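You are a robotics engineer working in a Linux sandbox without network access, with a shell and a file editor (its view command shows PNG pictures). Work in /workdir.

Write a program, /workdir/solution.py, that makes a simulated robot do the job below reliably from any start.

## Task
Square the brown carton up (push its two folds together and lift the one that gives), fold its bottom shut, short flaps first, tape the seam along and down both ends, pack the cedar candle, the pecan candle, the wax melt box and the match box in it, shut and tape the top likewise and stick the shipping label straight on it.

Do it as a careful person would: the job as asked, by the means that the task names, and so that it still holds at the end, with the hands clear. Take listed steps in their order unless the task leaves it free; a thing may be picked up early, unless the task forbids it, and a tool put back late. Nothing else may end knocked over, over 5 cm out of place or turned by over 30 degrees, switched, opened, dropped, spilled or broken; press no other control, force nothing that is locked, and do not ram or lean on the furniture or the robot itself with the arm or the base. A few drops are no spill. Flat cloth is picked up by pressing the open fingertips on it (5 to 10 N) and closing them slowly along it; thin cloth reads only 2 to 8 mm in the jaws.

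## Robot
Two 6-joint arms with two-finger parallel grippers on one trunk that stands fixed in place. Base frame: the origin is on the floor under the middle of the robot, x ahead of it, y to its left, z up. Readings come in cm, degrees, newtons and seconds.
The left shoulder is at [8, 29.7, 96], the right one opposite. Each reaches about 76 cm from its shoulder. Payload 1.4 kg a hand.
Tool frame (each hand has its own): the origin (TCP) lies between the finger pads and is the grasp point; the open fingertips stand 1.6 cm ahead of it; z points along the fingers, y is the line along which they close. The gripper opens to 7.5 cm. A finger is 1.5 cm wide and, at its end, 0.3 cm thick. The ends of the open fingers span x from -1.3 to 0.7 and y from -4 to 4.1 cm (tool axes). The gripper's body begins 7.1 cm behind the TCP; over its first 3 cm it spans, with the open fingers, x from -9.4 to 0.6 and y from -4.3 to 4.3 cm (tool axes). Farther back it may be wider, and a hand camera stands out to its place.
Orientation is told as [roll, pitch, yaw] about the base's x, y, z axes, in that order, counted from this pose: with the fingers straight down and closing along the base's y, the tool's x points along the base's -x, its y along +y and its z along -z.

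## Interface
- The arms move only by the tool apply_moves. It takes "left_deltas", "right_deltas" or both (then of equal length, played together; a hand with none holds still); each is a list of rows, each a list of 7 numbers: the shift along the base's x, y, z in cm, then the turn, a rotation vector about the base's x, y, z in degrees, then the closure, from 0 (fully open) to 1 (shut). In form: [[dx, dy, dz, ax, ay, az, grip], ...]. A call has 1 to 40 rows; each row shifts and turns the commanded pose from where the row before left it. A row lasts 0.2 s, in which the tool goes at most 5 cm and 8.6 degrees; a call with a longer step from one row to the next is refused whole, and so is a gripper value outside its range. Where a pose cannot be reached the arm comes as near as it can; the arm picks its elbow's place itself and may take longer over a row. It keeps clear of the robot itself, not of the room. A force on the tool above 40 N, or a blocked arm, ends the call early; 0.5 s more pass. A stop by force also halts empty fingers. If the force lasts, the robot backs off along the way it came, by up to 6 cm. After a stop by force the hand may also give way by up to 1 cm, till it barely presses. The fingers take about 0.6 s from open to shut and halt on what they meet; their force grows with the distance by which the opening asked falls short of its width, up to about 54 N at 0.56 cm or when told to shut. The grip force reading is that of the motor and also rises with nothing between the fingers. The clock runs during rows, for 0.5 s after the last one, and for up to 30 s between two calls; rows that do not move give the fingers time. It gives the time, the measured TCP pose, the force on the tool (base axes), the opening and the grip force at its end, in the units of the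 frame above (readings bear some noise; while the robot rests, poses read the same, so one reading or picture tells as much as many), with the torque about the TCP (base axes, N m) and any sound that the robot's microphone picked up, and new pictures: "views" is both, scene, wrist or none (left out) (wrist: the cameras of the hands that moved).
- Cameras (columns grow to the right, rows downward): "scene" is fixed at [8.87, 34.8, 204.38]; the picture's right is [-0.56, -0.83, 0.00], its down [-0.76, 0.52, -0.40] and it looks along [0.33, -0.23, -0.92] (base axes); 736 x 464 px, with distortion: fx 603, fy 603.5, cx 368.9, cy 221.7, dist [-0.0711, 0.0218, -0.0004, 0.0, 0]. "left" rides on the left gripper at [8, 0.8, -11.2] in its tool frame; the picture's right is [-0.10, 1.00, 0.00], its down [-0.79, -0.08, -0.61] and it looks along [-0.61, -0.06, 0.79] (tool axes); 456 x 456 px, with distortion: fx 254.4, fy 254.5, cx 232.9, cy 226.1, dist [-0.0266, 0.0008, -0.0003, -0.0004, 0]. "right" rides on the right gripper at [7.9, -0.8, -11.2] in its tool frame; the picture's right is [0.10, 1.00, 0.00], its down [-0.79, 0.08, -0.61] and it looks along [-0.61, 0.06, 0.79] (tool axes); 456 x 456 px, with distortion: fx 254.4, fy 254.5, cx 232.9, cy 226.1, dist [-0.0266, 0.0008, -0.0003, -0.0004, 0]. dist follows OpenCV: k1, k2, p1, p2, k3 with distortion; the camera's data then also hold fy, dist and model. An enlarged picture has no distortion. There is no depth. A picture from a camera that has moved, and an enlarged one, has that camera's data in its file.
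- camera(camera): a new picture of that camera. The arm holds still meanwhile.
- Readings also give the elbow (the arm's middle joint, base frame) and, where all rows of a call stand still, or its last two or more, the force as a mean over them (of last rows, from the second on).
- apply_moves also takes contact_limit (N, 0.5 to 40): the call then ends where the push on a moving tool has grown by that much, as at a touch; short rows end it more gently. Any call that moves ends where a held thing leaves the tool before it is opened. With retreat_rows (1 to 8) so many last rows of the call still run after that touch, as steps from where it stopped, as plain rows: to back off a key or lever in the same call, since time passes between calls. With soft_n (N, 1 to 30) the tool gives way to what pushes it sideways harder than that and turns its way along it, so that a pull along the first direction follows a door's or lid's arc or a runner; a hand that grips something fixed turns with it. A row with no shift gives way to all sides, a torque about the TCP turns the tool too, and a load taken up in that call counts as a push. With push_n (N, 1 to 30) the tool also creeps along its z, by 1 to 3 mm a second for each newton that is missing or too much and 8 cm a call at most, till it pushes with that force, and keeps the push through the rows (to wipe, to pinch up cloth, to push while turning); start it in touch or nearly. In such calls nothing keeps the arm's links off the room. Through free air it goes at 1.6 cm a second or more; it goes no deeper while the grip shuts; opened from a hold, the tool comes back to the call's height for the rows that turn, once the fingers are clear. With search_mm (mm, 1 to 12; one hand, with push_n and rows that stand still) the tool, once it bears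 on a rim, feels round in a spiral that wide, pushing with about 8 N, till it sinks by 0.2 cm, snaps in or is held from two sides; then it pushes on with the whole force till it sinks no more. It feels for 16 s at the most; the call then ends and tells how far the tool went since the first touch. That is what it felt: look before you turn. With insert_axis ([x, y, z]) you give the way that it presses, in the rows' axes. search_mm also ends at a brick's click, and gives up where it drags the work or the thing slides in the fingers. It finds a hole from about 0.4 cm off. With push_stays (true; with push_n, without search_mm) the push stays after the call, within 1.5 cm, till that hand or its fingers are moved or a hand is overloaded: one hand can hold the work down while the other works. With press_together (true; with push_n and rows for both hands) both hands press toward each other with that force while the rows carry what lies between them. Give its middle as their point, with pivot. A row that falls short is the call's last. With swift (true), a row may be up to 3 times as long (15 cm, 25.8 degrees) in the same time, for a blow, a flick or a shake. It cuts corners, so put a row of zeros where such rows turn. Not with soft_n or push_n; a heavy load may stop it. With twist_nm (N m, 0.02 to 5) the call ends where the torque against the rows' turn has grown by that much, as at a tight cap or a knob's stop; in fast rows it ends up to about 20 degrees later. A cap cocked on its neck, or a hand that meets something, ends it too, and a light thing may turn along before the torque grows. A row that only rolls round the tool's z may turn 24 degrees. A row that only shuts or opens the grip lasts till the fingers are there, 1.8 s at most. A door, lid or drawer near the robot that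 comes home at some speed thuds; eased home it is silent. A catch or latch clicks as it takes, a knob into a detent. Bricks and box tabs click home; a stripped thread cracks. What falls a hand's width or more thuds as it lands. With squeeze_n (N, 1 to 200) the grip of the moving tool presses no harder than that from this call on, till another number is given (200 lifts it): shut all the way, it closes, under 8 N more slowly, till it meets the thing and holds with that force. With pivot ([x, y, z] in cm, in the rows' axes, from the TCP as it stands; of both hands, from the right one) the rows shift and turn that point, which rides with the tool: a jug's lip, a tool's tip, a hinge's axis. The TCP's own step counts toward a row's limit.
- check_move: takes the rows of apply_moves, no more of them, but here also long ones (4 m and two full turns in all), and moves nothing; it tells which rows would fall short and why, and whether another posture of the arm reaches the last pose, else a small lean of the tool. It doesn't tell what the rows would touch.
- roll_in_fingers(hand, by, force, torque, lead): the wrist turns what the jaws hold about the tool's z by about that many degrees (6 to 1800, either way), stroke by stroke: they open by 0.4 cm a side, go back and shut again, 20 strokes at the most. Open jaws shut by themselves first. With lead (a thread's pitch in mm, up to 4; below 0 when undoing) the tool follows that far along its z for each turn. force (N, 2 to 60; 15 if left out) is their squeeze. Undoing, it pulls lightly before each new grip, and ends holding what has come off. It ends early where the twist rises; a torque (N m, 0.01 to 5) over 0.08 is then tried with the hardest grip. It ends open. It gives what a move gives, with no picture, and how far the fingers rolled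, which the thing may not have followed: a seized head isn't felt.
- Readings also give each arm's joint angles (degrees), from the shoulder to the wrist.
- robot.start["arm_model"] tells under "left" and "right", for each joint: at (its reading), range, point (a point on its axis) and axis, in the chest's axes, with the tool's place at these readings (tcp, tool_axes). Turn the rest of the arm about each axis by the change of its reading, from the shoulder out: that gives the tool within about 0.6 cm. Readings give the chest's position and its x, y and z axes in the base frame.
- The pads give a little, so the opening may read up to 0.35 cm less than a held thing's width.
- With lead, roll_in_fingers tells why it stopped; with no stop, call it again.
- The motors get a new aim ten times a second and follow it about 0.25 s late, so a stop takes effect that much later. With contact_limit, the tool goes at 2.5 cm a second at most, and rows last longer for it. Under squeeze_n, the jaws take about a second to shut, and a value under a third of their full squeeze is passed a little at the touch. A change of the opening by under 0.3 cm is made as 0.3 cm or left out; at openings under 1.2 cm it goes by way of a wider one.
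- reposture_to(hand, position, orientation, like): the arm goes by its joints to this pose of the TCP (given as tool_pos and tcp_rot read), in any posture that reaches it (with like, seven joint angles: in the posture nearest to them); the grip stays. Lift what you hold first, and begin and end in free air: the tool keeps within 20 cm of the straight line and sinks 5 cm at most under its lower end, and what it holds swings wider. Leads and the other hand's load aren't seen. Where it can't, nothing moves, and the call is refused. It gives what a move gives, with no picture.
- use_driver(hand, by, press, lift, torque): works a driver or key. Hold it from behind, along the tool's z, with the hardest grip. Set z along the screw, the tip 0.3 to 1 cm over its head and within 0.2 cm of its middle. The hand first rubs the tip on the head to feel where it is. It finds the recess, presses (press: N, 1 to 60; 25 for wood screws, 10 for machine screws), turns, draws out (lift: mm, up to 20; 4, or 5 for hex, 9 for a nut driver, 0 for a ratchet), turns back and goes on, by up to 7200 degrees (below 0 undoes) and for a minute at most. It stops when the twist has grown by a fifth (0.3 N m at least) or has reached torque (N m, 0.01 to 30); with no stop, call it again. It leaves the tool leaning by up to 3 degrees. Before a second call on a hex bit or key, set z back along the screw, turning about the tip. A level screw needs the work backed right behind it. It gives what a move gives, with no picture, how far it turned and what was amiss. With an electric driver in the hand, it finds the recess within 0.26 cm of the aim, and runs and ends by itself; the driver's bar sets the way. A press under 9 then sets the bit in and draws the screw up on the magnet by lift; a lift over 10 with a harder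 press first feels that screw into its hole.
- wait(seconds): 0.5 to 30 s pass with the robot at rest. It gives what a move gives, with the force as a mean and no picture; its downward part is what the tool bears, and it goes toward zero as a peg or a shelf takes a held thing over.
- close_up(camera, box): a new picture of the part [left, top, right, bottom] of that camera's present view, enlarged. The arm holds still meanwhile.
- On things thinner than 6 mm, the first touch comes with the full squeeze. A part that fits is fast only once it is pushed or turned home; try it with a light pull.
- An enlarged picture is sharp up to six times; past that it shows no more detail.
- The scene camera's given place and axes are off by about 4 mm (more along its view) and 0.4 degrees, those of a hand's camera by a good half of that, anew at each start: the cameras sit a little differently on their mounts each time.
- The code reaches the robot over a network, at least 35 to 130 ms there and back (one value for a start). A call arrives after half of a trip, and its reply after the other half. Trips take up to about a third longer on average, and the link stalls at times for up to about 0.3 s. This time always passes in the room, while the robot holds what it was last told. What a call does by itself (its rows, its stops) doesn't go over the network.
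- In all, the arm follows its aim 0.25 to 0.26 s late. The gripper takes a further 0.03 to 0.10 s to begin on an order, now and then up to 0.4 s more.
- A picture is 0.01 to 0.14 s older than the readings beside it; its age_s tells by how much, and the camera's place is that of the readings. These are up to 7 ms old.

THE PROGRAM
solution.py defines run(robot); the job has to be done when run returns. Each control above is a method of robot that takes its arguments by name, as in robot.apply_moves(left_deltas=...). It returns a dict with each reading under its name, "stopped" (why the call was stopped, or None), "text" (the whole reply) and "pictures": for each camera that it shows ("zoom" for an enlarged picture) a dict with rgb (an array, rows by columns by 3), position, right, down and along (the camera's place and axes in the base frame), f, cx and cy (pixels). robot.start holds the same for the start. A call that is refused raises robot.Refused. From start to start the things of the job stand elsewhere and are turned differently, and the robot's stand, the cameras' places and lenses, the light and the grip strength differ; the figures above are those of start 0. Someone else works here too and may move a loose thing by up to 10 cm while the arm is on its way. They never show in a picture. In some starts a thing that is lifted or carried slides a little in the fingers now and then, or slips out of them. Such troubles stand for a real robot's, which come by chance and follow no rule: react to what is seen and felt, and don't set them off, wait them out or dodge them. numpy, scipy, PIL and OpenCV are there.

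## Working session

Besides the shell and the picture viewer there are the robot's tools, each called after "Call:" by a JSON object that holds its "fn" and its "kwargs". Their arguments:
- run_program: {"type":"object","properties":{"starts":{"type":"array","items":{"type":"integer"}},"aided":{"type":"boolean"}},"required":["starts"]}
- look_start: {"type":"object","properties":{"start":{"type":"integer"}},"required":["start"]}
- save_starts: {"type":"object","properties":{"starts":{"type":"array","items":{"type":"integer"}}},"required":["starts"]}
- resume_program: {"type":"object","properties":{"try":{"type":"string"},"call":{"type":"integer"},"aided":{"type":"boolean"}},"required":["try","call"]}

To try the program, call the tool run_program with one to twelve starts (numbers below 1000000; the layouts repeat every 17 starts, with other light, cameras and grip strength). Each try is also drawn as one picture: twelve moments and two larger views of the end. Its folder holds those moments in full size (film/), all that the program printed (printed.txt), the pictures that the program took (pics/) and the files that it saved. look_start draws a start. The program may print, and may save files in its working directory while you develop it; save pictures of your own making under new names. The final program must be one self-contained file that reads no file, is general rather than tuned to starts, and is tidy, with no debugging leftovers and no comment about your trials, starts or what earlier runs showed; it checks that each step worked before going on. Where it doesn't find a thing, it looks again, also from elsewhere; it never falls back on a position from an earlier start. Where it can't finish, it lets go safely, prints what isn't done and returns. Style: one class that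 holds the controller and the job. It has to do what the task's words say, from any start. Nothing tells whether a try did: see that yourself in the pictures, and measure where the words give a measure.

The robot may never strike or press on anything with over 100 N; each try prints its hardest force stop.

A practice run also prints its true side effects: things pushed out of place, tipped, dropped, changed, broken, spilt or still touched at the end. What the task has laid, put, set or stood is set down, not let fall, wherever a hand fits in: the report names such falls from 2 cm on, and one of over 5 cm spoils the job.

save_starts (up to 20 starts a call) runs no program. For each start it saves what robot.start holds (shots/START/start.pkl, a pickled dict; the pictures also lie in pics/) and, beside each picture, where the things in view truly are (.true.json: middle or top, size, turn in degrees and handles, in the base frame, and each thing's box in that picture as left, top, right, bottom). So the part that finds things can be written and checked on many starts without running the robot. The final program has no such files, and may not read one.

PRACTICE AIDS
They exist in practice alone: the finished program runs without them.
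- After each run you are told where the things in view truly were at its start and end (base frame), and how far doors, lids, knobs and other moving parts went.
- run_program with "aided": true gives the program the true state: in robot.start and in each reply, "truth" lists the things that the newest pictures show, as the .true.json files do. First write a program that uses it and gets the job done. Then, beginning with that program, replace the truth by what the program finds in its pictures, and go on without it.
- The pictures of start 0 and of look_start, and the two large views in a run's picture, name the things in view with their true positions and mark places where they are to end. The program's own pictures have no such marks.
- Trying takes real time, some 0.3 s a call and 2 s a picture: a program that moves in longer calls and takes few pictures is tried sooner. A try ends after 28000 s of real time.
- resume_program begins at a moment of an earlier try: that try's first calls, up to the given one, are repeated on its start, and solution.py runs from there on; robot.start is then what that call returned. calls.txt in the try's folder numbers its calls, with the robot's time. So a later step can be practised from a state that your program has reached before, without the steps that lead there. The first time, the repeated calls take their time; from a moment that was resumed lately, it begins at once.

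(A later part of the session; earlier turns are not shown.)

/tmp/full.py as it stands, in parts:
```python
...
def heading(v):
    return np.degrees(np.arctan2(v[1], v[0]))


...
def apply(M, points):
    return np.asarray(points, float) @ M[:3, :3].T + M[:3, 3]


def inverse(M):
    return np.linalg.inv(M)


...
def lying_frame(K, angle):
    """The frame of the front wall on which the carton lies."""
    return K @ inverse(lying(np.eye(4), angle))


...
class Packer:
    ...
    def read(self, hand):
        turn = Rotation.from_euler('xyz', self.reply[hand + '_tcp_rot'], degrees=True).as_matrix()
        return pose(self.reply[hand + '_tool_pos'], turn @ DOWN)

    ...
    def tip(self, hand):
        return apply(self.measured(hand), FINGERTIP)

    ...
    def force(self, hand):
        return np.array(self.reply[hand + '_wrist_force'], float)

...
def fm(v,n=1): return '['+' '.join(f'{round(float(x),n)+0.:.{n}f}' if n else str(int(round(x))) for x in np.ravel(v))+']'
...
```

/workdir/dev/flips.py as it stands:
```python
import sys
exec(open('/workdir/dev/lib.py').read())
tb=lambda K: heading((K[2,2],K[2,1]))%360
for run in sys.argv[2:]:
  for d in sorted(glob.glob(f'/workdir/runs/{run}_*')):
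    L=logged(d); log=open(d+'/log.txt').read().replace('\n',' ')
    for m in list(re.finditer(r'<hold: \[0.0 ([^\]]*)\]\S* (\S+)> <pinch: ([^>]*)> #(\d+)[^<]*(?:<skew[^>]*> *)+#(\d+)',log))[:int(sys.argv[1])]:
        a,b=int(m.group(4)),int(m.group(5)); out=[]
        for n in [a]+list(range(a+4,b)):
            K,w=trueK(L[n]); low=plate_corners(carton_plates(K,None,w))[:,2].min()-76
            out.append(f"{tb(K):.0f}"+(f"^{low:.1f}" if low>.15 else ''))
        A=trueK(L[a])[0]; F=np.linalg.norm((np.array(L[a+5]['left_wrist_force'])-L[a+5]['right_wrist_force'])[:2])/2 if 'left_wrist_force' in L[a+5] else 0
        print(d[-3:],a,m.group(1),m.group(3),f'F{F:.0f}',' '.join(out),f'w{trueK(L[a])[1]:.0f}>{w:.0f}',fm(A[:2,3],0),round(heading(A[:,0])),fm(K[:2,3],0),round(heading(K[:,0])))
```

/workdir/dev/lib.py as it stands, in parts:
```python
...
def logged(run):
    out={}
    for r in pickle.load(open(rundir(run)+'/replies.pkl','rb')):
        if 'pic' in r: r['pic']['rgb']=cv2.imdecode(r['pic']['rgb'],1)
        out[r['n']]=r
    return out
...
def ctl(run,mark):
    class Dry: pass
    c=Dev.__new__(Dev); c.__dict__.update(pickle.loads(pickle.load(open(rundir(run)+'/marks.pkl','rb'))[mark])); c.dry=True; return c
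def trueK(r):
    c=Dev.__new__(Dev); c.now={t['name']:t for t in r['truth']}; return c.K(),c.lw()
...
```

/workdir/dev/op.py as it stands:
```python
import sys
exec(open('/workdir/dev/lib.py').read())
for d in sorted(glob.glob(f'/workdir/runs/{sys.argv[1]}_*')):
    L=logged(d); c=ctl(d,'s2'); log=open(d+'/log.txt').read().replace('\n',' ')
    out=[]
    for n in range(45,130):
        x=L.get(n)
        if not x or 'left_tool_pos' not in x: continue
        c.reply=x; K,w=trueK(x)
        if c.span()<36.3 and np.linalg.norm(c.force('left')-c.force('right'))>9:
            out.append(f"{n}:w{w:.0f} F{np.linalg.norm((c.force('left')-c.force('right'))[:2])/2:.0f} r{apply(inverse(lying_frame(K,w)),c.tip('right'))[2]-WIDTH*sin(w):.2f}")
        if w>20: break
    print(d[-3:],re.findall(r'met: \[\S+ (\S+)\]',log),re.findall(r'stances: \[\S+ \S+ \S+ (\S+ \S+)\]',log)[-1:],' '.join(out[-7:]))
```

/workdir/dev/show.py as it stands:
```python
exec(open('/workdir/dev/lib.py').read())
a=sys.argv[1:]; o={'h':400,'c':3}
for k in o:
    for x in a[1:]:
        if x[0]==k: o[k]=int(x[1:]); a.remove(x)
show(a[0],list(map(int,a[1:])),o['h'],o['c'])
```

```bash
cd /workdir && cp -r src bak/src_085 && python3 dev/flips.py 2 085 | grep -v '\] *F. 180' | cut -c1-130; python3 dev/op.py 085 | cut -c1-230 | tail -32
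```

```text
144 73 -2.8 -3.0 [40 15 15 32 15 15]  F6 90 113 144 189 180 180 180 w87>87 [38 -11] 90 [41 -4] 70
145 75 -2.8 -3.0 [40 15 15 32 15 15]  F6 90 115 141 186 180 180 180 w88>87 [37 -6] 90 [41 -4] 69
146 83 -2.8 -3.0 [40 15 15 40 45 45]  F6 90 110 142 186 180 180 180 w88>85 [46 -7] 89 [48 -1] 71
147 87 -2.8 -3.0 [40 15 15 32 45 45]  F7 90 115 138 155 162 164 180 w88>88 [41 -11] 88 [45 -6] 69
148 83 -2.8 -3.0 [40 15 15 32 45 45]  F6 90 114 147 188 180 180 180 w88>86 [44 1] 88 [44 -1] 69
149 73 -2.8 -3.0 [40 15 15 32 30 30]  F7 90 113 141 190 180 180 180 w88>84 [46 -2] 99 [44 -1] 79
150 91 3.0 0.0 [40 15 15 40 15 15]  F7 90 90^0.8 91^0.6 92^0.5 90 90 90 w90>90 [39 -12] 95 [37 -5] 75
150 106 -2.8 -3.0 [40 30 30 32 0 0]  F5 90 117 144 189 180 180 180 w90>93 [37 -5] 75 [41 -4] 55
151 72 -2.8 -3.0 [40 15 15 32 15 15]  F1 90 90 90 w88>88 [45 -10] 107 [45 -9] 105
151 83 -2.8 -3.0 [40 15 15 32 15 15]  F7 90 114 139 189 180 180 180 w88>93 [45 -9] 105 [45 -1] 85
152 72 -2.8 -3.0 [40 15 15 40 30 30]  F7 90 113 144 187 180 180 180 w88>88 [44 3] 90 [44 2] 71
154 72 -1.6 -3.0 [40 15 15 32 15 15]  F8 90 112 139 195 180 180 180 w88>89 [43 -11] 95 [42 -4] 75
155 295 -2.8 -3.0 [40 15 15 40 45 45]  F6 90 116 143 190 182 180 180 w88>87 [47 -3] 102 [49 -1] 81
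157 82 -2.8 -3.0 [40 30 30 40 30 30]  F5 90 111 145 188 180 180 180 180 180 w89>87 [44 -2] 82 [45 -1] 65
144 ['91'] ['10 -4'] 55:w2 F6 r0.20 56:w15 F12 r0.25 57:w44 F10 r0.24
145 ['66'] ['10 4'] 53:w2 F5 r0.39 54:w2 F11 r0.38 55:w2 F11 r0.56 56:w2 F19 r0.37 57:w2 F11 r0.59 58:w16 F21 r0.41 59:w46 F9 r0.51
146 ['80'] ['10 4'] 65:w2 F5 r0.56 66:w2 F12 r0.57 67:w46 F9 r0.26
147 ['62'] ['30 10'] 66:w2 F5 r0.45 67:w2 F12 r0.50 68:w2 F11 r0.57 69:w12 F17 r0.51 70:w42 F9 r0.67
148 ['82'] ['10 10'] 65:w2 F6 r0.33 66:w15 F11 r0.32 67:w47 F8 r0.23
149 ['80'] ['10 4'] 55:w2 F6 r0.31 56:w15 F12 r0.28 57:w48 F7 r0.09
150 ['112'] ['0 -4'] 68:w2 F5 r0.07 69:w14 F13 r0.06 70:w45 F8 r-0.00
151 ['111'] ['10 -4'] 54:w2 F6 r0.48 55:w10 F10 r0.41 56:w41 F9 r0.22
152 ['58'] ['20 10'] 54:w2 F5 r0.34 55:w16 F12 r0.34 56:w45 F7 r0.16
154 ['76'] ['10 10'] 54:w2 F6 r0.37 55:w15 F11 r0.41 56:w44 F8 r0.44
155 ['65', '81', '111', '87', '99', '96', '111', '81', '97', '95', '107', '79', '79'] ['30 10'] 66:w2 F12 r-0.21 67:w2 F9 r-0.20 68:w2 F17 r-0.29 69:w2 F10 r-0.17 70:w2 F20 r-0.12 71:w2 F12 r-0.22 104:w2 F4 r4.72
157 ['65'] ['30 10'] 54:w2 F5 r0.54 55:w2 F12 r0.64 56:w2 F11 r0.64 57:w2 F18 r0.68 58:w2 F11 r0.66
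```

```bash
cd /workdir && cat dev/op.py; tr '\n' ' ' < runs/085_start155/log.txt | grep -a -o '<stances.*' | cut -c1-2600; python3 - <<'EOF'
exec(open('/workdir/dev/lib.py').read())
r='085.155'; L=logged(r); c=ctl(r,'s2')
for n in list(range(56,112)):
    x=L.get(n)
    if not x or 'left_tool_pos' not in x: continue
    c.reply=x; K,w=trueK(x); F=lying_frame(K,w); Fi=inverse(F)
    print(n,f"w{w:.0f} F{fm(F[:3,3])} yaw{heading(F[:,0]):.0f} l{fm(apply(Fi,c.tip('left')))} r{fm(apply(Fi,c.tip('right')))}",fm(c.force('left'),0),fm(c.force('right'),0))
EOF
```

```text
import sys
exec(open('/workdir/dev/lib.py').read())
for d in sorted(glob.glob(f'/workdir/runs/{sys.argv[1]}_*')):
    L=logged(d); c=ctl(d,'s2'); log=open(d+'/log.txt').read().replace('\n',' ')
    out=[]
    for n in range(45,130):
        x=L.get(n)
        if not x or 'left_tool_pos' not in x: continue
        c.reply=x; K,w=trueK(x)
        if c.span()<36.3 and np.linalg.norm(c.force('left')-c.force('right'))>9:
            out.append(f"{n}:w{w:.0f} F{np.linalg.norm((c.force('left')-c.force('right'))[:2])/2:.0f} r{apply(inverse(lying_frame(K,w)),c.tip('right'))[2]-WIDTH*sin(w):.2f}")
        if w>20: break
    print(d[-3:],re.findall(r'met: \[\S+ (\S+)\]',log),re.findall(r'stances: \[\S+ \S+ \S+ (\S+ \S+)\]',log)[-1:],' '.join(out[-7:]))
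<stances: [-3 10 -27 20 10] 0.4> #56 saw q0.86/3  err[-0.7 0.1 -0.1]-0,-0 | K[48.0 -3.2 76.7] x81 <raised: [6] -0.1 -0.1> <met: [11 65] 35.5> <open the carton: [42.0 -2.9 76.0]-4 1.9> <45: [15] 34.6 8.6> <45: [20] 34.6 8.6> <45: [24] 34.2 8.9> #74 saw q0.85/1  err[-0.6 0.1 0.0]0,0 | K[50.4 -4.6 76.7] x82 <stances: [-3 10 -27 20 10] 0.4> #79 saw q0.85/3  err[-0.7 0.0 0.0]-0,-0 | K[50.4 -4.6 76.6] <raised: [2] -0.1 -0.1> <met: [3 81] 36.5> <open the carton: [42.0 -2.9 76.0]-4 1.9> #91 saw q0.89/1  err[-0.7 0.0 -0.1]0,-0 | K[50.2 -4.8 76.7] x83 <stances: [-3 10 -27 20 10] 0.4> #96 saw q0.82/3  err[-0.7 0.1 0.1]-0,1 | K[50.2 -4.7 76.6] <raised: [8] -0.1 -0.1> <met: [4 111] 36.4> <open the carton: [42.0 0.1 76.0]-4 1.9> #107 saw q0.88/1  err[-0.7 0.1 0.0]0,0 | K[50.1 -4.8 76.7] <stances: [-3 10 -27 20 10] 0.4> #112 saw q0.84/3  err[-0.7 0.1 0.0]-0,1 |  <raised: [5] -0.1 -0.1> <met: [4 87] 36.4> <open the carton: [42.0 0.1 76.0]-3 1.9> #124 saw q0.88/1  err[-0.7 0.1 0.0]0,0 | K[50.0 -4.8 76.7] x84  attempt>square_up  @e1=124 t221 Could not square the carton up: the carton does not open. #128 saw q0.94/1  err[-0.7 0.0 0.0]0,0 | K[50.0 -4.7 76.6] <stances: [-3 10 -27 20 10] 0.4> #133 saw q0.86/3  err[-0.7 0.1 0.0]-0,0 | K[50.0 -4.8 76.7] <raised: [-2] -0.1 -0.1> <met: [8 99] 36.3> <open the carton: [42.0 0.1 76.0]-3 1.9> #145 saw q0.88/1  err[-0.7 0.1 0.0]-0,0 | K[49.8 -4.9 76.7] x85 <stances: [-3 10 -27 20 10] 0.4> #150 saw q0.85/3  err[-0.7 0.1 0.0]-0,1 |  <raised: [8] -0.1 -0.1> <met: [5 96] 36.5> <open the carton: [42.0 0.1 76.0]-3 1.9> #160 saw q0.88/1  err[-0.7 0.1 0.0]0,0 | K[49.7 -4.9 76.7] <stances: [-3 10 -27 20 10] 0.4> #165 saw q0.84/3  err[-0.7 0.1 0.0]-0,0 |  <raised: [1] -0.1 -0.1> <met: [7 111] 36.4> <open the carton: [42.0 0.1 76.0]-2 1.9> #176 saw q0.92/1  err[-0.7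 0.0 0.0]0,0 | K[49.6 -4.9 76.7] <stances: [-3 10 -27 20 10] 0.4> #181 saw q0.84/3  err[-0.7 0.1 0.0]-0,0 |  <raised: [3] -0.1 0.0> <met: [4 81] 36.3> <open the carton: [42.0 0.1 76.0]-2 1.9> #192 saw q0.92/1  err[-0.7 0.1 0.0]-0,0 | K[49.4 -5.0 76.7] x86  attempt>square_up  @e2=192 t330 Could not square the carton up: the carton does not open. #196 saw q0.95/1  err[-0.7 0.0 0.1]-0,0 | K[49.4 -4.9 76.6] <stances: [-3 10 -27 20 10] 0.4> #201 saw q0.86/3  err[-0.7 0.1 0.0]-0,0 | K[49.4 -5.0 76.7] <raised: [0] 0.0 -0.1> <met: [2 97] 36.2> <open the carton: [42.0 0.1 76.0]-2 1.9> #212 saw q0.90/1  err[-0.6 0.1 0.0]0,0 | K[48.8 -5.1 76.7] x88 <stances: [-3 10 -27 30 10] 0.2> #217 saw q0.86/3  err[-0.7 0.1 0.0]0,0 |  <raised: [-3] -0.1 0.1> <met: [4 95] 36.3> <open the carton: [42.0 0.1 76.
57 w2 F[49.1 3.9 76.1] yaw-9 l[-3.5 11.5 3.5] r[-3.6 -25.9 3.7] [0 0 0] [0 0 2]
58 w2 F[49.1 3.9 76.1] yaw-9 l[-3.4 11.5 -0.2] r[-3.7 -26.0 0.0] [-2 0 2] [-2 0 6]
59 w2 F[49.1 3.9 76.1] yaw-9 l[-3.4 11.5 -0.2] r[-4.0 -26.1 0.1] [-1 0 4] [1 1 -1]
60 w2 F[49.1 3.9 76.1] yaw-9 l[-3.4 11.5 -0.2] r[-4.3 -26.1 0.5] [-1 1 4] [1 1 -1]
61 w2 F[49.1 3.9 76.1] yaw-9 l[-3.4 11.5 -0.2] r[-4.4 -26.2 0.7] [-1 0 3] [0 0 -2]
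62 w2 F[49.1 3.9 76.1] yaw-9 l[-3.4 11.5 -0.2] r[-4.4 -26.2 0.7] [0 1 4] [1 1 -1]
63 w2 F[49.1 3.9 76.1] yaw-9 l[-3.4 11.5 -0.2] r[-4.5 -26.2 0.8] [-1 0 3] [-1 0 -2]
64 w2 F[48.5 2.5 76.1] yaw-7 l[-3.4 10.4 -0.2] r[-5.1 -25.1 0.7] [1 3 0] [0 -2 -1]
65 w2 F[48.6 2.5 77.0] yaw-6 l[-3.4 10.5 -0.3] r[-5.0 -24.7 0.8] [-1 5 4] [0 -7 -1]
66 w2 F[49.8 2.5 77.3] yaw-6 l[-4.7 10.2 -0.2] r[-6.4 -24.2 0.4] [2 11 4] [-4 -13 1]
67 w2 F[49.6 2.8 78.7] yaw-7 l[-4.7 10.4 -0.2] r[-6.3 -24.2 0.4] [-1 6 4] [-2 -13 2]
68 w2 F[50.5 2.7 77.4] yaw-5 l[-5.3 10.1 -0.2] r[-6.3 -24.0 0.3] [2 16 6] [-2 -16 3]
69 w2 F[50.0 2.8 78.6] yaw-8 l[-5.2 10.4 -0.2] r[-6.3 -24.1 0.4] [-2 6 3] [-3 -13 1]
70 w2 F[51.2 2.6 77.1] yaw-8 l[-6.8 9.6 -0.2] r[-6.4 -23.9 0.5] [3 21 4] [-1 -19 1]
71 w2 F[51.0 2.8 78.7] yaw-10 l[-6.7 10.1 -0.3] r[-6.3 -24.1 0.4] [-2 8 5] [-2 -15 1]
72 w2 F[51.3 2.6 76.5] yaw-8 l[-6.6 10.3 -0.3] r[-6.5 -24.7 0.3] [0 1 7] [-1 -1 1]
73 w2 F[51.3 2.6 76.1] yaw-8 l[-7.2 11.1 5.9] r[-7.0 -25.8 8.1] [0 0 -1] [-1 0 -2]
75 w2 F[51.3 2.6 76.1] yaw-8 l[-3.8 11.4 7.6] r[-7.0 -25.8 8.1] [-4 0 0] [1 -1 -2]
76 w2 F[51.3 2.6 76.1] yaw-8 l[-3.9 11.3 7.5] r[-3.8 -25.8 7.5] [-3 0 0] [-2 0 -1]
80 w2 F[51.3 2.6 76.1] yaw-8 l[-3.6 11.2 3.8] r[-3.6 -25.9 3.8] [0 1 0] [0 0 1]
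81 w2 F[51.3 2.6 76.1] yaw-8 l[-3.5 11.4 -0.2] r[-3.7 -26.2 0.0] [0 0 2] [-2 -1 4]
82 w2 F[51.3 2.6 76.1] yaw-8 l[-3.5 11.4 -0.2] r[-3.8 -26.3 0.1] [0 1 4] [1 1 -1]
83 w2 F[51.3 2.6 76.1] yaw-8 l[-3.5 11.4 -0.2] r[-4.3 -26.4 0.3] [-1 1 4] [1 0 -2]
84 w2 F[51.3 2.6 76.1] yaw-8 l[-3.5 11.4 -0.2] r[-4.5 -26.4 0.6] [0 0 4] [0 0 -2]
85 w2 F[51.3 2.6 76.1] yaw-8 l[-3.5 11.4 -0.2] r[-4.5 -26.4 0.7] [0 0 5] [0 0 -2]
86 w2 F[51.3 2.6 76.1] yaw-8 l[-3.5 11.4 -0.2] r[-4.5 -26.4 0.8] [-1 1 4] [-1 0 -1]
87 w2 F[51.2 2.4 76.1] yaw-7 l[-3.6 10.2 -0.1] r[-4.5 -26.3 0.8] [0 8 3] [0 0 -2]
88 w2 F[51.1 2.4 76.1] yaw-7 l[-3.6 10.3 -0.2] r[-4.1 -22.4 5.2] [0 7 5] [1 1 0]
89 w2 F[51.1 2.4 76.1] yaw-7 l[-3.5 10.5 -0.1] r[-4.3 -22.4 5.2] [0 0 1] [-1 1 0]
90 w2 F[51.1 2.4 76.1] yaw-7 l[-4.1 11.3 5.8] r[-4.6 -23.5 11.7] [0 0 -2] [0 0 -1]
92 w2 F[51.1 2.4 76.1] yaw-7 l[-4.3 11.4 5.9] r[-4.6 -23.5 11.7] [-1 0 -1] [0 0 -1]
93 w2 F[51.1 2.4 76.1] yaw-7 l[-4.3 11.4 5.9] r[-3.5 -26.1 7.7] [0 -1 -2] [0 -1 1]
97 w2 F[51.1 2.4 76.1] yaw-7 l[-3.7 11.3 3.7] r[-3.5 -26.1 3.8] [0 1 0] [0 0 0]
98 w2 F[51.1 2.4 76.1] yaw-7 l[-3.5 11.4 -0.2] r[-3.7 -25.9 0.0] [0 0 4] [-1 -1 5]
99 w2 F[51.1 2.4 76.1] yaw-7 l[-3.6 11.4 -0.2] r[-3.9 -26.0 0.2] [0 1 5] [1 1 -1]
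100 w2 F[51.1 2.4 76.1] yaw-7 l[-3.6 11.4 -0.2] r[-4.3 -26.1 0.7] [0 0 3] [3 0 -2]
101 w2 F[51.1 2.4 76.1] yaw-7 l[-3.6 11.4 -0.2] r[-4.5 -26.1 0.9] [1 1 4] [0 -1 -1]
102 w2 F[51.1 2.4 76.1] yaw-7 l[-3.6 11.4 -0.2] r[-4.5 -26.1 1.1] [0 0 4] [0 0 -2]
103 w2 F[51.0 2.4 76.1] yaw-7 l[-3.7 10.3 -0.1] r[-4.5 -26.1 1.1] [2 8 3] [0 0 -2]
104 w2 F[50.9 2.4 76.1] yaw-7 l[-3.7 10.3 -0.2] r[-4.4 -22.1 5.2] [2 8 5] [1 0 -1]
105 w2 F[50.9 2.4 76.1] yaw-7 l[-3.5 10.5 -0.1] r[-4.7 -22.2 5.1] [2 2 2] [-1 0 -2]
106 w2 F[50.9 2.4 76.1] yaw-7 l[-4.2 11.3 5.9] r[-5.0 -23.5 11.7] [1 -1 -1] [0 0 -2]
108 w2 F[50.9 2.4 76.1] yaw-7 l[-4.2 11.3 6.0] r[-5.0 -23.5 11.7] [-1 1 -2] [0 0 -2]
109 w2 F[50.9 2.4 76.1] yaw-7 l[-4.2 11.3 6.0] r[-3.4 -26.1 8.1] [0 0 -1] [0 0 1]
```

```bash
cd /workdir && sed -n 1,95p src/p8_job.py; tr '\n' ' ' < runs/085_start150/log.txt | grep -a -o '@s12.*' | cut -c1-1500
```

```text
    # ---- labelling

    def label_spot(self):
        """Where the label goes: lengthwise on the carton's top, a little beside the seam."""
        return seam_frame(self.carton, 1) @ pose((0, LABEL_ASIDE, .1))

    def take_label(self):
        """Pinches the end of the label that juts out of the feeder, and lifts it off. Style: the fingers' dip, roll and turn."""
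        def pinch(style, along=0., up=0.):
            return label_end(self.label @ pose((along, 0, up)), style[0]) @ label_grip(*style[1:])

        def room(style):
            taking = self.room('right', [pinch(style, -2, 3), pinch(style, -1.2), pinch(style), pinch(style, 3, 13)], 3.5, ('arm', 'feeder'))
            laying = self.room('right', [label_end(self.label_spot(), LABEL_DIP, a) @ label_grip(*style[1:]) for a in (50, 5)], 0, ('arm', 'carton'))
            return min(1.2, taking, laying) - ((style[0] - 20) / 28) ** 3 - .05 * style[1] - .005 * abs(style[2])

        styles = list(itertools.product(range(25, 56, 5), (1, -1), (-50, -35, -20, 0, 20, 35, 50)))
        style, before = self.best(styles, room, 'take the label'), self.label
        self.travel('right', pinch(style, -2, 3), gap=3.5)
        if not self.see_label(self.picture('scene', box_corners(before, (18, 18, 1)))):
            self.seek('right', self.see_label, [before[:3, 3]] * 2, 'label', 36)
            self.travel('right', pinch(style, -2, 3), gap=3.5)
        if steps_between(before, self.label, 1.5, 8) > 1:
            raise RuntimeError('the label has been moved')
        self.move('right', pinch(style, -1.2 - 1.5 * cos(2 * style[0]).clip(0), 2))
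        self.reach('right', pinch(style, -1.2 - 1.5 * cos(2 * style[0]).clip(0)))
        self.reach('right', pinch(style))
        self.note_('round', hs=['right'], p=self.label[:3, 3])
        for gap in (2, 0):
            self.move('right', shifted(self.aim['right'], (1 - cos(style[0])) * Z), gap=gap, step=.3, hold=3, squeeze_n=200)
            self.note_('shut', hs=['right'], p=self.label[:3, 3])
        self.move('right', pinch(style, 0, 3), pinch(style, 1.5, 7), pinch(style, 3, 13), step=.8)
        self.label_hold = style[1:]
        self.load['right'] = moved_balls(inverse(label_grip(*style[1:])), np.insert(hanging_label(LABEL_DROOP + 10), 3, 1, axis=1))

    def see_label_held(self):
        """Sees how the label hangs from the fingers. Gives the hand's pose in the frame of its pinched end."""
        M, picture = self.measured('right'), self.picture('scene', box_corners(pose(self.tip('right')), (14, 14, 6)))
        shape = lambda p: apply(M @ inverse(label_grip(*self.label_hold, p[:3])), hanging_label(LABEL_DROOP + p[3]))
        fits = [fit_outline(picture, outline, shape, vec(.6, .6, 8, 8)) for outline in blobs(picture, 'white')]
        fits = [p[:3] for p, misfit in sorted(fits, key=lambda fit: fit[1]) if misfit < .2 and np.abs(p[:2]).max() < 3]
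        self.log_('held', [], fits[0] if fits else [])
        if not fits:
            self.label_hold, self.load['right'] = None, NO_LOAD
            raise RuntimeError('the label is not in the hand')
        return label_grip(*self.label_hold, fits[0])

    def dabbing_pose(self, style, along, aside, height, push=0.):
        """The left hand's command for its shut fingertips over the label. Style: their roll, and their lean along and across it."""
        spot = self.label_spot()
        M = spot @ tip_pose(vec(along, aside, height), rot(Y, style[1]) @ rot(X, -style[2]) @ rot(Z, style[0]) @ DOWN)
        return loaded('left', M, -push * Z) if push else M

    def dabbing_style(self, alongs, asides):
        room = lambda style: self.room('left', [self.dabbing_pose(style, x, y, 0) for x in alongs for y in asides], 0, ['carton'])
        return self.best(list(itertools.product(range(0, 360, 45), (0, 15, 30), (0, 15, 30))),
                         lambda style: min(4, room(style)) - .02 * sum(style[1:]), 'press the label on')

    def lay_label(self):
        """Sets the label's far end on the carton, swings it down, and pins it while the right fingers slide out from under it."""
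        if self.label_hold is None:
            self.stand_carton(self.work_place(1), 5)
            self.park('left', self.carton[:3, 3])
            self.take_label()
        for _ in self.till_still():
            self.travel('right', shifted(label_end(self.label_spot(), LABEL_DIP, 45), 4 * Z) @ label_grip(*self.label_hold))
        grip = self.see_label_held()
        laying = lambda raised, *step: label_end(self.label_spot() @ pose(step), LABEL_DIP, raised) @ grip
        for raised, up in (45, 2), (43, 0), (30, 0), (17, 0), (6, 0):
            self.reach('right', laying(raised, 0, 0, up), .5)
        self.label_hold, self.load['right'] = None, NO_LOAD
        try:
            style = self.dabbing_style([3.5], [0])
            self.travel('left', self.dabbing_pose(style, 3.5, 0, 2.5), gap=0)
            self.move('left', self.dabbing_pose(style, 3.5, 0, 0), self.dabbing_pose(style, 3.5, 0, 0, DAB), step=.7)
        except RuntimeError as trouble:
            print(f'The label is let go unpinned: {trouble}.')
        self.note_('pinned')
        self.move('right', shifted(self.aim['right'], .4 * Z), gap=1.5, hold=3)
        self.move('right', laying(6, -4, 0, .5), step=.4)
        self.note_('out')
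        self.move('left', self.measured('left'), shifted(self.measured('left'), 3 * Z), step=1)

    def press_label(self):
        """Dabs the label down all over, and sees that it lies flat and straight."""
        self.park('right', self.carton[:3, 3])
        style = self.dabbing_style((-5, 5), (-2.4, 2.4))
        for lane, aside in enumerate((0, 2.4, -2.4)):
            alongs = np.linspace(4.8, -4.8, 7) * (-1) ** lane
            for _ in self.till_still():
                self.travel('left', self.dabbing_pose(style, alongs[0], aside, 3), gap=0)
            dabs = [self.dabbing_pose(style, along, aside, *stage) for along in alongs
                    for stage in ((2, 0), (2, 0), (0, 0), (0, DAB), (0, DAB), (0, 0), (2, 0))]
            self.move('left', *(shifted(M, self.lag('left') * (.5, .5, 0)) for M in dabs), step=1.2)
@s12=772 t1526 <work on the carton: [41.0 -1.0 81.3]36 -0.5> <take the label: [45 1 50] -0.7> <label: [33.7 -33.5 83.5]176 11.4> #785 saw q0.69/1  err[-0.5 -0.2 0.1]0,0 | bb90 rb90 rt90 K[41.6 -1.1 81.2] x39 <held: [] >  attempt>lay_label>see_label_held  @e2=786 t1548 Could not lay the label on: the label is not in the hand. #789 saw q0.74/1  err[-0.5 -0.2 0.1]0,1 |  <work on the carton: [41.0 -1.0 81.3]36 -0.5> <take the label: [45 1 50] -0.8> <label: [30.8 -35.8 83.5]158 5.8> <label: [30.8 -35.8 83.5]158 5.8> <label: [30.8 -35.8 83.5]157 5.7> <label: [32.1 -36.3 83.5]-21 5.3> <label: [32.6 -31.9 83.5]-2 4.4> <label: [32.6 -34.7 83.5]-3 1.5>  attempt>lay_label>take_label>seek  @e3=797 t1570 Could not lay the label on: the label is not to be seen. #800 saw q0.74/1  err[-0.5 -0.2 0.1]0,1 |  <work on the carton: [41.0 -1.0 81.3]36 -0.5> <take the label: [45 1 50] -0.8> <label: [20.2 -28.1 83.5]136 5.9> <label: [20.2 -28.1 83.5]136 5.9> <label: [36.1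 -35.6 83.5]-4 6.1> <label: [35.9 -35.5 83.5]-3 6.5> <label: [36.1 -35.5 83.5]-4 6.4>  attempt>lay_label>take_label>seek  @e4=808 t1588 
```

```bash
cd /workdir && cat dev/lib.py | head -60; grep -n "def label_end" -A22 src/p0_*.py | cut -d- -f3-; for s in 144 145 146 147 148 149 150 151 152 154 155 157; do echo $s $(tr '\n' ' ' < runs/085_start$s/log.txt | grep -a -o '<take the label[^>]*>\|<held: [^>]*>' | head -2); done; python3 - <<'EOF'
exec(open('/workdir/dev/lib.py').read())
for r,a,b in (('085.150',773,786),('085.144',805,820)):
  L=logged(r); c=ctl(r,'s2')
  for n in range(a,b):
    x=L.get(n)
    if not x or 'left_tool_pos' not in x: continue
    c.reply=x; t=[t for t in x.get('truth',[]) if t['name']=='shipping label']
    print(n,fm(c.tip('right')),x['right_finger_gap'],fm(c.force('right'),0),fm(np.array(x['right_joint angles']),0),[(t.get('middle'),t.get('turned')) for t in t], [k for k in x if 'reach' in k or 'leant' in k])
EOF
```

```text
import os,sys,json,glob,pickle
from PIL import Image
for f in sorted(glob.glob('/workdir/src/p[0-8]*.py')): pass
exec(''.join(open(f).read() for f in sorted(glob.glob('/workdir/src/p[0-8]*.py')))+open('/workdir/src/dev.py').read())
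def rundir(run): return sorted(glob.glob('/workdir/runs/*'))[-1] if run=='L' else (run if '/' in run else sorted(glob.glob(f'/workdir/runs/{run.replace(".","_start")}*'))[0])
def load(run,name):
    d=rundir(run); f=sorted(glob.glob(f'{d}/pics/{name}*.png'))[0][:-4]
    p=json.load(open(f+'.json')); p={k:(np.array(v) if isinstance(v,list) else v) for k,v in p.items()}
    p['rgb']=np.array(Image.open(f+'.png').convert('RGB')); return p
def ortho(pic,x0,x1,y0,y1,z,k=40,grid=1,M=np.eye(4)):
    xs=x1-(np.arange(int((x1-x0)*k))+.5)/k; ys=y1-(np.arange(int((y1-y0)*k))+.5)/k
    P=apply(M,np.stack(np.broadcast_arrays(xs[:,None],ys[None,:],z),-1))
    uv=project(pic,P).astype(np.float32)
    im=cv2.remap(pic['rgb'],uv[...,0],uv[...,1],cv2.INTER_CUBIC)
    if grid:
        for x in range(int(np.ceil(x0)),int(x1)+1):
            if x%grid: continue
            cv2.putText(im,str(x),(0,int((x1-x)*k)+4),0,.35,(255,255,0))
            for y in range(int(np.ceil(y0)),int(y1)+1):
                if y%grid==0: cv2.circle(im,(int((y1-y)*k),int((x1-x)*k)),1,(0,255,255),-1)
        for y in range(int(np.ceil(y0)),int(y1)+1):
            if y%grid==0: cv2.putText(im,str(y),(int((y1-y)*k)-7,10),0,.35,(255,255,0))
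    return im
def save(*ims,out='/workdir/dev/o.png',cols=None,s=1):
    if s!=1: ims=[cv2.resize(i,None,fx=s,fy=s,interpolation=cv2.INTER_AREA if s<1 else cv2.INTER_CUBIC) for i in ims]
    cols=cols or len(ims); h=max(i.shape[0] for i in ims); w=max(i.shape[1] for i in ims)
    W=np.zeros((h*((len(ims)+cols-1)//cols),w*cols,3),np.uint8)
    for j,i in enumerate(ims):
        if i.ndim==2: i=np.dstack([i]*3)
        W[(j//cols)*h:(j//cols)*h+i.shape[0],(j%cols)*w:(j%cols)*w+i.shape[1]]=i
    Image.fromarray(W).save(out)
def truth_of(i):
    Tt={}
    for c in ['scene','left','right']:
        for t in json.load(open(f'/workdir/shots/{i}/pics/000_{c}.true.json'))['things']: Tt[t['name']]=t
    return Tt
OFF={0:(0,0),1:(-10,-5),2:(5,-5),3:(5,5),4:(0,5),5:(5,-5),6:(-5,0),7:(-5,0),8:(-10,-5),9:(-10,0),10:(0,-5),11:(-5,-5),12:(-5,5),13:(-5,5),14:(-10,-5),15:(0,-5),16:(0,10)}
def overlay(pic,boxes,im=None,col=None,sp=.4):
    im=pic['rgb'].copy() if im is None else im
    n,l,nr,o=visible_edges({"balls":np.zeros((0,4)),**pic},boxes,sp)
    for p,oo in zip(project(pic,on_boxes(boxes,n,l)),o): cv2.circle(im,(int(p[0]*16),int(p[1]*16)),10,col or ((0,255,0) if oo else (0,200,255)),-1,cv2.LINE_AA,4)
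    return im
def shot(i,cam='scene'):
    st=pickle.load(open(f'/workdir/shots/{i}/start.pkl','rb')); p=st['pictures'][cam]
    return {k:np.array(v) if isinstance(v,list) else v for k,v in p.items()},st
def logged(run):
    out={}
    for r in pickle.load(open(rundir(run)+'/replies.pkl','rb')):
        if 'pic' in r: r['pic']['rgb']=cv2.imdecode(r['pic']['rgb'],1)
        out[r['n']]=r
    return out
def show(run,ns,h=400,cols=3):
    L=logged(run); al=[n for n in L if 'pic' in L[n]]; ims=[]
    for n in ns:
        n=al[n] if n<0 else min(al,key=lambda a:abs(a-n)); i=L[n]['pic']['rgb']; i=cv2.resize(i,(int(i.shape[1]*h/i.shape[0]),h),interpolation=cv2.INTER_AREA)
        cv2.putText(i,str(n),(2,14),0,.5,(255,255,0)); ims.append(i)
    save(*ims,cols=min(cols,len(ims)))
def ctl(run,mark):
    class Dry: pass
    c=Dev.__new__(Dev); c.__dict__.update(pickle.loads(pickle.load(open(rundir(run)+'/marks.pkl','rb'))[mark])); c.dry=True; return c
src/p0_geom.py:521:def label_end(label, dip, raised=0.):
    """The frame of the pinched end of the label, which dips by so many degrees and is raised about the far end by so many."""
    chord = LABEL_LENGTH - LABEL_BITE - np.interp(raised, [20, 45], [0, .2])
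    return label @ pose(LABEL_LENGTH / 2 * X + chord * vec(-cos(raised), 0, sin(raised))) @ spun(dip, 1)


def hanging_label(droop):
    """Points along the sides of the label in the frame of its pinched end, from which it bends down by so many degrees."""
    slopes = droop * (1 - np.linspace(.95, .05, 10) ** 3)
    line = np.cumsum(np.c_[cos(slopes), 0 * slopes, -sin(slopes)], 0) * (LABEL_LENGTH - LABEL_BITE) / 10
    return np.concatenate([np.vstack([-LABEL_BITE * X, line]) + side * LABEL_WIDTH / 2 * Y for side in (-1, 1)])
144 <take the label: [45 -1 -20] 0.4> <held: [] -0.2 0.2 0.6>
145 <take the label: [35 -1 -20] 1.0> <held: [] 0.0 -0.2 1.5>
146 <take the label: [30 -1 0] 1.2> <held: [] -0.1 0.2 0.8>
147 <take the label: [30 1 20] 1.0> <held: [] 0.1 0.3 0.6>
148 <take the label: [30 -1 0] 1.2> <held: [] -0.1 -0.1 1.2>
149 <take the label: [30 -1 20] 1.1> <held: [] 0.4 -0.1 0.4>
150 <take the label: [45 1 50] -0.7> <held: [] >
151 <take the label: [30 -1 0] 1.2> <held: [] -0.1 -0.1 -0.5>
152 <take the label: [25 1 0] 1.1> <held: [] 0.2 0.1 0.8>
154 <take the label: [35 1 20] 0.9> <held: [] 0.0 0.1 2.1>
155 <take the label: [25 -1 0] 1.2> <held: [] 0.3 0.1 0.5>
157 <take the label: [30 -1 0] 1.2> <held: [] -0.1 0.3 0.2>
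773 [29.9 -33.2 89.4] 3.51 [1 0 1] [-48 22 0 128 55 31 11] [(None, None)] []
774 [27.4 -33.2 86.6] 3.51 [1 2 1] [-53 27 0 132 54 33 3] [(None, None)] []
776 [27.7 -33.1 85.5] 3.51 [-1 2 2] [-52 29 0 132 51 33 4] [(None, None)] []
777 [28.0 -33.2 83.5] 3.51 [-1 0 1] [-52 34 0 131 46 33 5] [(None, None)] []
778 [29.4 -33.3 83.5] 3.51 [0 -1 1] [-49 34 0 130 43 31 9] [(None, None)] []
779 [29.4 -33.3 83.5] 1.99 [-1 1 0] [-49 34 0 130 44 32 9] [(None, None)] []
780 [30.1 -33.3 85.3] 0.04 [-2 1 4] [-49 33 0 130 46 28 9] [(None, None)] []
781 [31.8 -33.5 95.9] 0.04 [-1 0 -2] [-46 15 0 119 68 30 16] [(None, None)] []
782 [31.6 -33.6 96.5] 0.04 [0 0 -2] [-46 15 0 118 70 30 15] [(None, None)] []
783 [37.8 -0.4 98.6] 0.04 [-3 0 0] [18 24 0 108 12 23 66] [(None, None)] []
784 [38.1 -0.2 98.3] 0.04 [0 0 1] [18 24 0 108 10 23 66] [(None, None)] []
805 [29.5 -33.1 87.9] 3.5 [0 0 1] [31 -9 0 150 25 136 -35] [(None, None)] []
806 [27.8 -33.2 86.2] 3.5 [1 0 1] [34 -9 0 155 23 137 -32] [(None, None)] []
808 [28.4 -33.2 85.2] 3.5 [-1 1 1] [33 -5 0 156 17 137 -34] [(None, None)] []
809 [28.6 -33.5 83.6] 3.5 [-1 0 0] [32 0 0 158 10 137 -35] [(None, None)] []
810 [29.5 -34.1 83.4] 3.5 [-1 -1 1] [30 2 0 157 7 137 -38] [(None, None)] []
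811 [30.0 -33.8 83.5] 3.5 [-2 -1 0] [30 2 0 156 7 137 -38] [(None, None)] []
812 [30.0 -33.8 83.5] 1.99 [-1 0 0] [30 3 0 155 8 137 -38] [(None, None)] []
813 [30.9 -33.6 85.1] 0.03 [-2 2 5] [30 0 0 154 9 139 -38] [(None, None)] []
814 [32.1 -35.0 95.9] 0.03 [1 1 -1] [24 -16 0 137 39 135 -46] [(None, None)] []
815 [31.9 -35.3 96.5] 0.03 [0 0 -2] [23 -18 0 137 40 135 -47] [(None, None)] []
816 [39.4 -1.2 98.0] 0.03 [-2 -3 0] [59 5 0 127 -5 125 -76] [(None, None)] []
817 [39.6 -0.9 97.9] 0.03 [0 0 2] [59 5 0 127 -7 125 -76] [(None, None)] []
```

```bash
cd /workdir && grep -n "def label_grip" -A6 src/p0_*.py | cut -d- -f3-; grep -n "def see_label\b" -A32 src/p2_see.py; python3 - <<'EOF'
exec(open('/workdir/dev/lib.py').read())
for r,a,b in (('085.150',773,787),('085.144',805,816)):
  L=logged(r); c=ctl(r,'s2')
  for n in range(a,b):
    x=L.get(n)
    if not x: continue
    t=[t for t in x.get('truth',[]) if t['name']=='shipping label']
    print(n,'pic' in x,[{k:v for k,v in t.items() if k not in('name','size','box')} for t in t])
EOF
python3 dev/show.py 085.150 775 786 h400 c2
```

```text
src/p0_geom.py:516:def label_grip(roll, turn, slid=(0, 0, 0)):
    """The tool's pose in the frame of the label's pinched end. Slid: how far it has shifted along and across, and turned."""
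    return pose((*slid[:2], 0)) @ spun(turn + slid[2]) @ tip_pose(np.zeros(3), axes(X, roll * Y))


def label_end(label, dip, raised=0.):
    """The frame of the pinched end of the label, which dips by so many degrees and is raised about the far end by so many."""
233:    def see_label(self, picture):
234-        """Notes where the picture shows the label on its feeder. False if it does not show it."""
235-        M = self.spot_label(picture, pose((self.bench[0], self.bench[1] - 28, LABEL_HEIGHT)) if self.label is None else self.label, 25)
236-        if M is not None:
237-            self.label = M
238-            self.world['feeder'], self.world['feeder label'] = (M @ pose((2.55, 0, -3.8)), vec(5.75, 5.8, 3.7)), (M, LABEL_HALF)
239-        return M is not None
240-
241-    def see_cloth(self, picture):
242-        """Notes the heap of cloth beside the gun as something to keep clear of."""
243-        points = grid(np.eye(4), np.arange(15, 75.), np.arange(20, 100.), TABLE + 2)
244-        heap = points[(seen_at(picture, colour_masks(picture, 'teal')[2].astype(np.uint8), points) > 0) & shown(picture, points)]
245-        if len(heap) > 30:
246-            low, high = np.quantile(heap, (.01, .99), axis=0) + vec((0, 0, -2), (0, 8, 5))
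247-            self.world['cloth'] = (pose((low + high) / 2), (high - low) / 2)
248-
249-    def seek(self, hand, see, places, what, distance=32):
250-        """Looks from above each of the places in turn till the thing is seen."""
251-        for place in places:
252-            self.look_over(hand, place, distance)
253-            if see(self.picture(hand)):
254-                return
255-        raise RuntimeError(f'the {what} is not to be seen')
256-
257-    def get_bearings(self):
258-        """Finds the flat carton, and calibrates the arms on it."""
259-        self.world['unknown'] = (pose((70, 0, TABLE)), vec(50, 120, 8))
260-        for hand in SIDE:
261-            self.park(hand)
262-        self.find_carton()
263-        self.world['board'] = (pose((self.carton[0, 3] + REACH + 3, 0, TABLE), rot(Y, 35)) @ pose((0, 0, 16)), vec(.3, 40, 16))
264-        if not self.calibrate():
265-            raise RuntimeError('the hand cameras do not agree on the carton')
773 False [{'centre': [34.1, -33.3, 83.5], 'yaw': -94.0, 'tilt': 0, 'foot_top_z': [83.4, 83.6]}]
774 False [{'centre': [34.1, -33.3, 83.5], 'yaw': -94.0, 'tilt': 0, 'foot_top_z': [83.4, 83.6]}]
775 True [{'centre': [34.1, -33.3, 83.5], 'yaw': -94.0, 'tilt': 0, 'foot_top_z': [83.4, 83.6]}]
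776 False [{'centre': [34.1, -33.3, 83.5], 'yaw': -94.0, 'tilt': 0, 'foot_top_z': [83.4, 83.6]}]
777 False [{'centre': [34.1, -33.3, 83.5], 'yaw': -94.0, 'tilt': 0, 'foot_top_z': [83.4, 83.6]}]
778 False [{'centre': [34.1, -33.3, 83.5], 'yaw': -94.0, 'tilt': 0, 'foot_top_z': [83.4, 83.6]}]
779 False [{'centre': [34.1, -33.3, 83.6], 'yaw': -94.0, 'tilt': 0, 'foot_top_z': [83.5, 83.7]}]
780 False [{'centre': [35.0, -33.6, 84.9], 'yaw': -97.0, 'tilt': 2, 'foot_top_z': [83.5, 86.3]}]
781 False [{'centre': [34.9, -33.8, 92.2], 'yaw': -96.0, 'tilt': 55, 'foot_top_z': [87.5, 96.8]}]
782 False [{'centre': [34.7, -33.7, 92.7], 'yaw': -96.0, 'tilt': 56, 'foot_top_z': [88.1, 97.4]}]
783 False [{'centre': [41.0, 1.6, 95.6], 'yaw': -53.0, 'tilt': 43, 'foot_top_z': [91.9, 99.3]}]
784 False [{'centre': [41.3, 1.7, 95.4], 'yaw': -53.0, 'tilt': 43, 'foot_top_z': [91.7, 99.0]}]
785 True [{'centre': [41.3, 1.7, 95.4], 'yaw': -53.0, 'tilt': 43, 'foot_top_z': [91.7, 99.0]}]
786 True [{'centre': [41.3, 1.7, 95.4], 'yaw': -53.0, 'tilt': 43, 'foot_top_z': [91.7, 99.0]}]
805 False [{'centre': [34.3, -35.1, 83.5], 'yaw': -109.0, 'tilt': 0, 'foot_top_z': [83.4, 83.6]}]
806 False [{'centre': [34.3, -35.1, 83.5], 'yaw': -109.0, 'tilt': 0, 'foot_top_z': [83.4, 83.6]}]
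807 True [{'centre': [34.3, -35.1, 83.5], 'yaw': -109.0, 'tilt': 0, 'foot_top_z': [83.4, 83.6]}]
808 False [{'centre': [34.3, -35.1, 83.5], 'yaw': -109.0, 'tilt': 0, 'foot_top_z': [83.4, 83.6]}]
809 False [{'centre': [34.3, -35.1, 83.5], 'yaw': -109.0, 'tilt': 0, 'foot_top_z': [83.4, 83.6]}]
810 False [{'centre': [34.3, -35.1, 83.5], 'yaw': -109.0, 'tilt': 0, 'foot_top_z': [83.4, 83.6]}]
811 False [{'centre': [34.3, -35.1, 83.5], 'yaw': -109.0, 'tilt': 0, 'foot_top_z': [83.4, 83.6]}]
812 False [{'centre': [34.3, -35.1, 83.6], 'yaw': -109.0, 'tilt': 0, 'foot_top_z': [83.5, 83.6]}]
813 False [{'centre': [35.3, -34.8, 84.8], 'yaw': -109.0, 'tilt': 0, 'foot_top_z': [83.5, 86.1]}]
814 False [{'centre': [34.8, -35.7, 92.3], 'yaw': -109.0, 'tilt': 55, 'foot_top_z': [87.7, 96.8]}]
815 False [{'centre': [34.6, -36.0, 92.9], 'yaw': -109.0, 'tilt': 55, 'foot_top_z': [88.4, 97.4]}]
```

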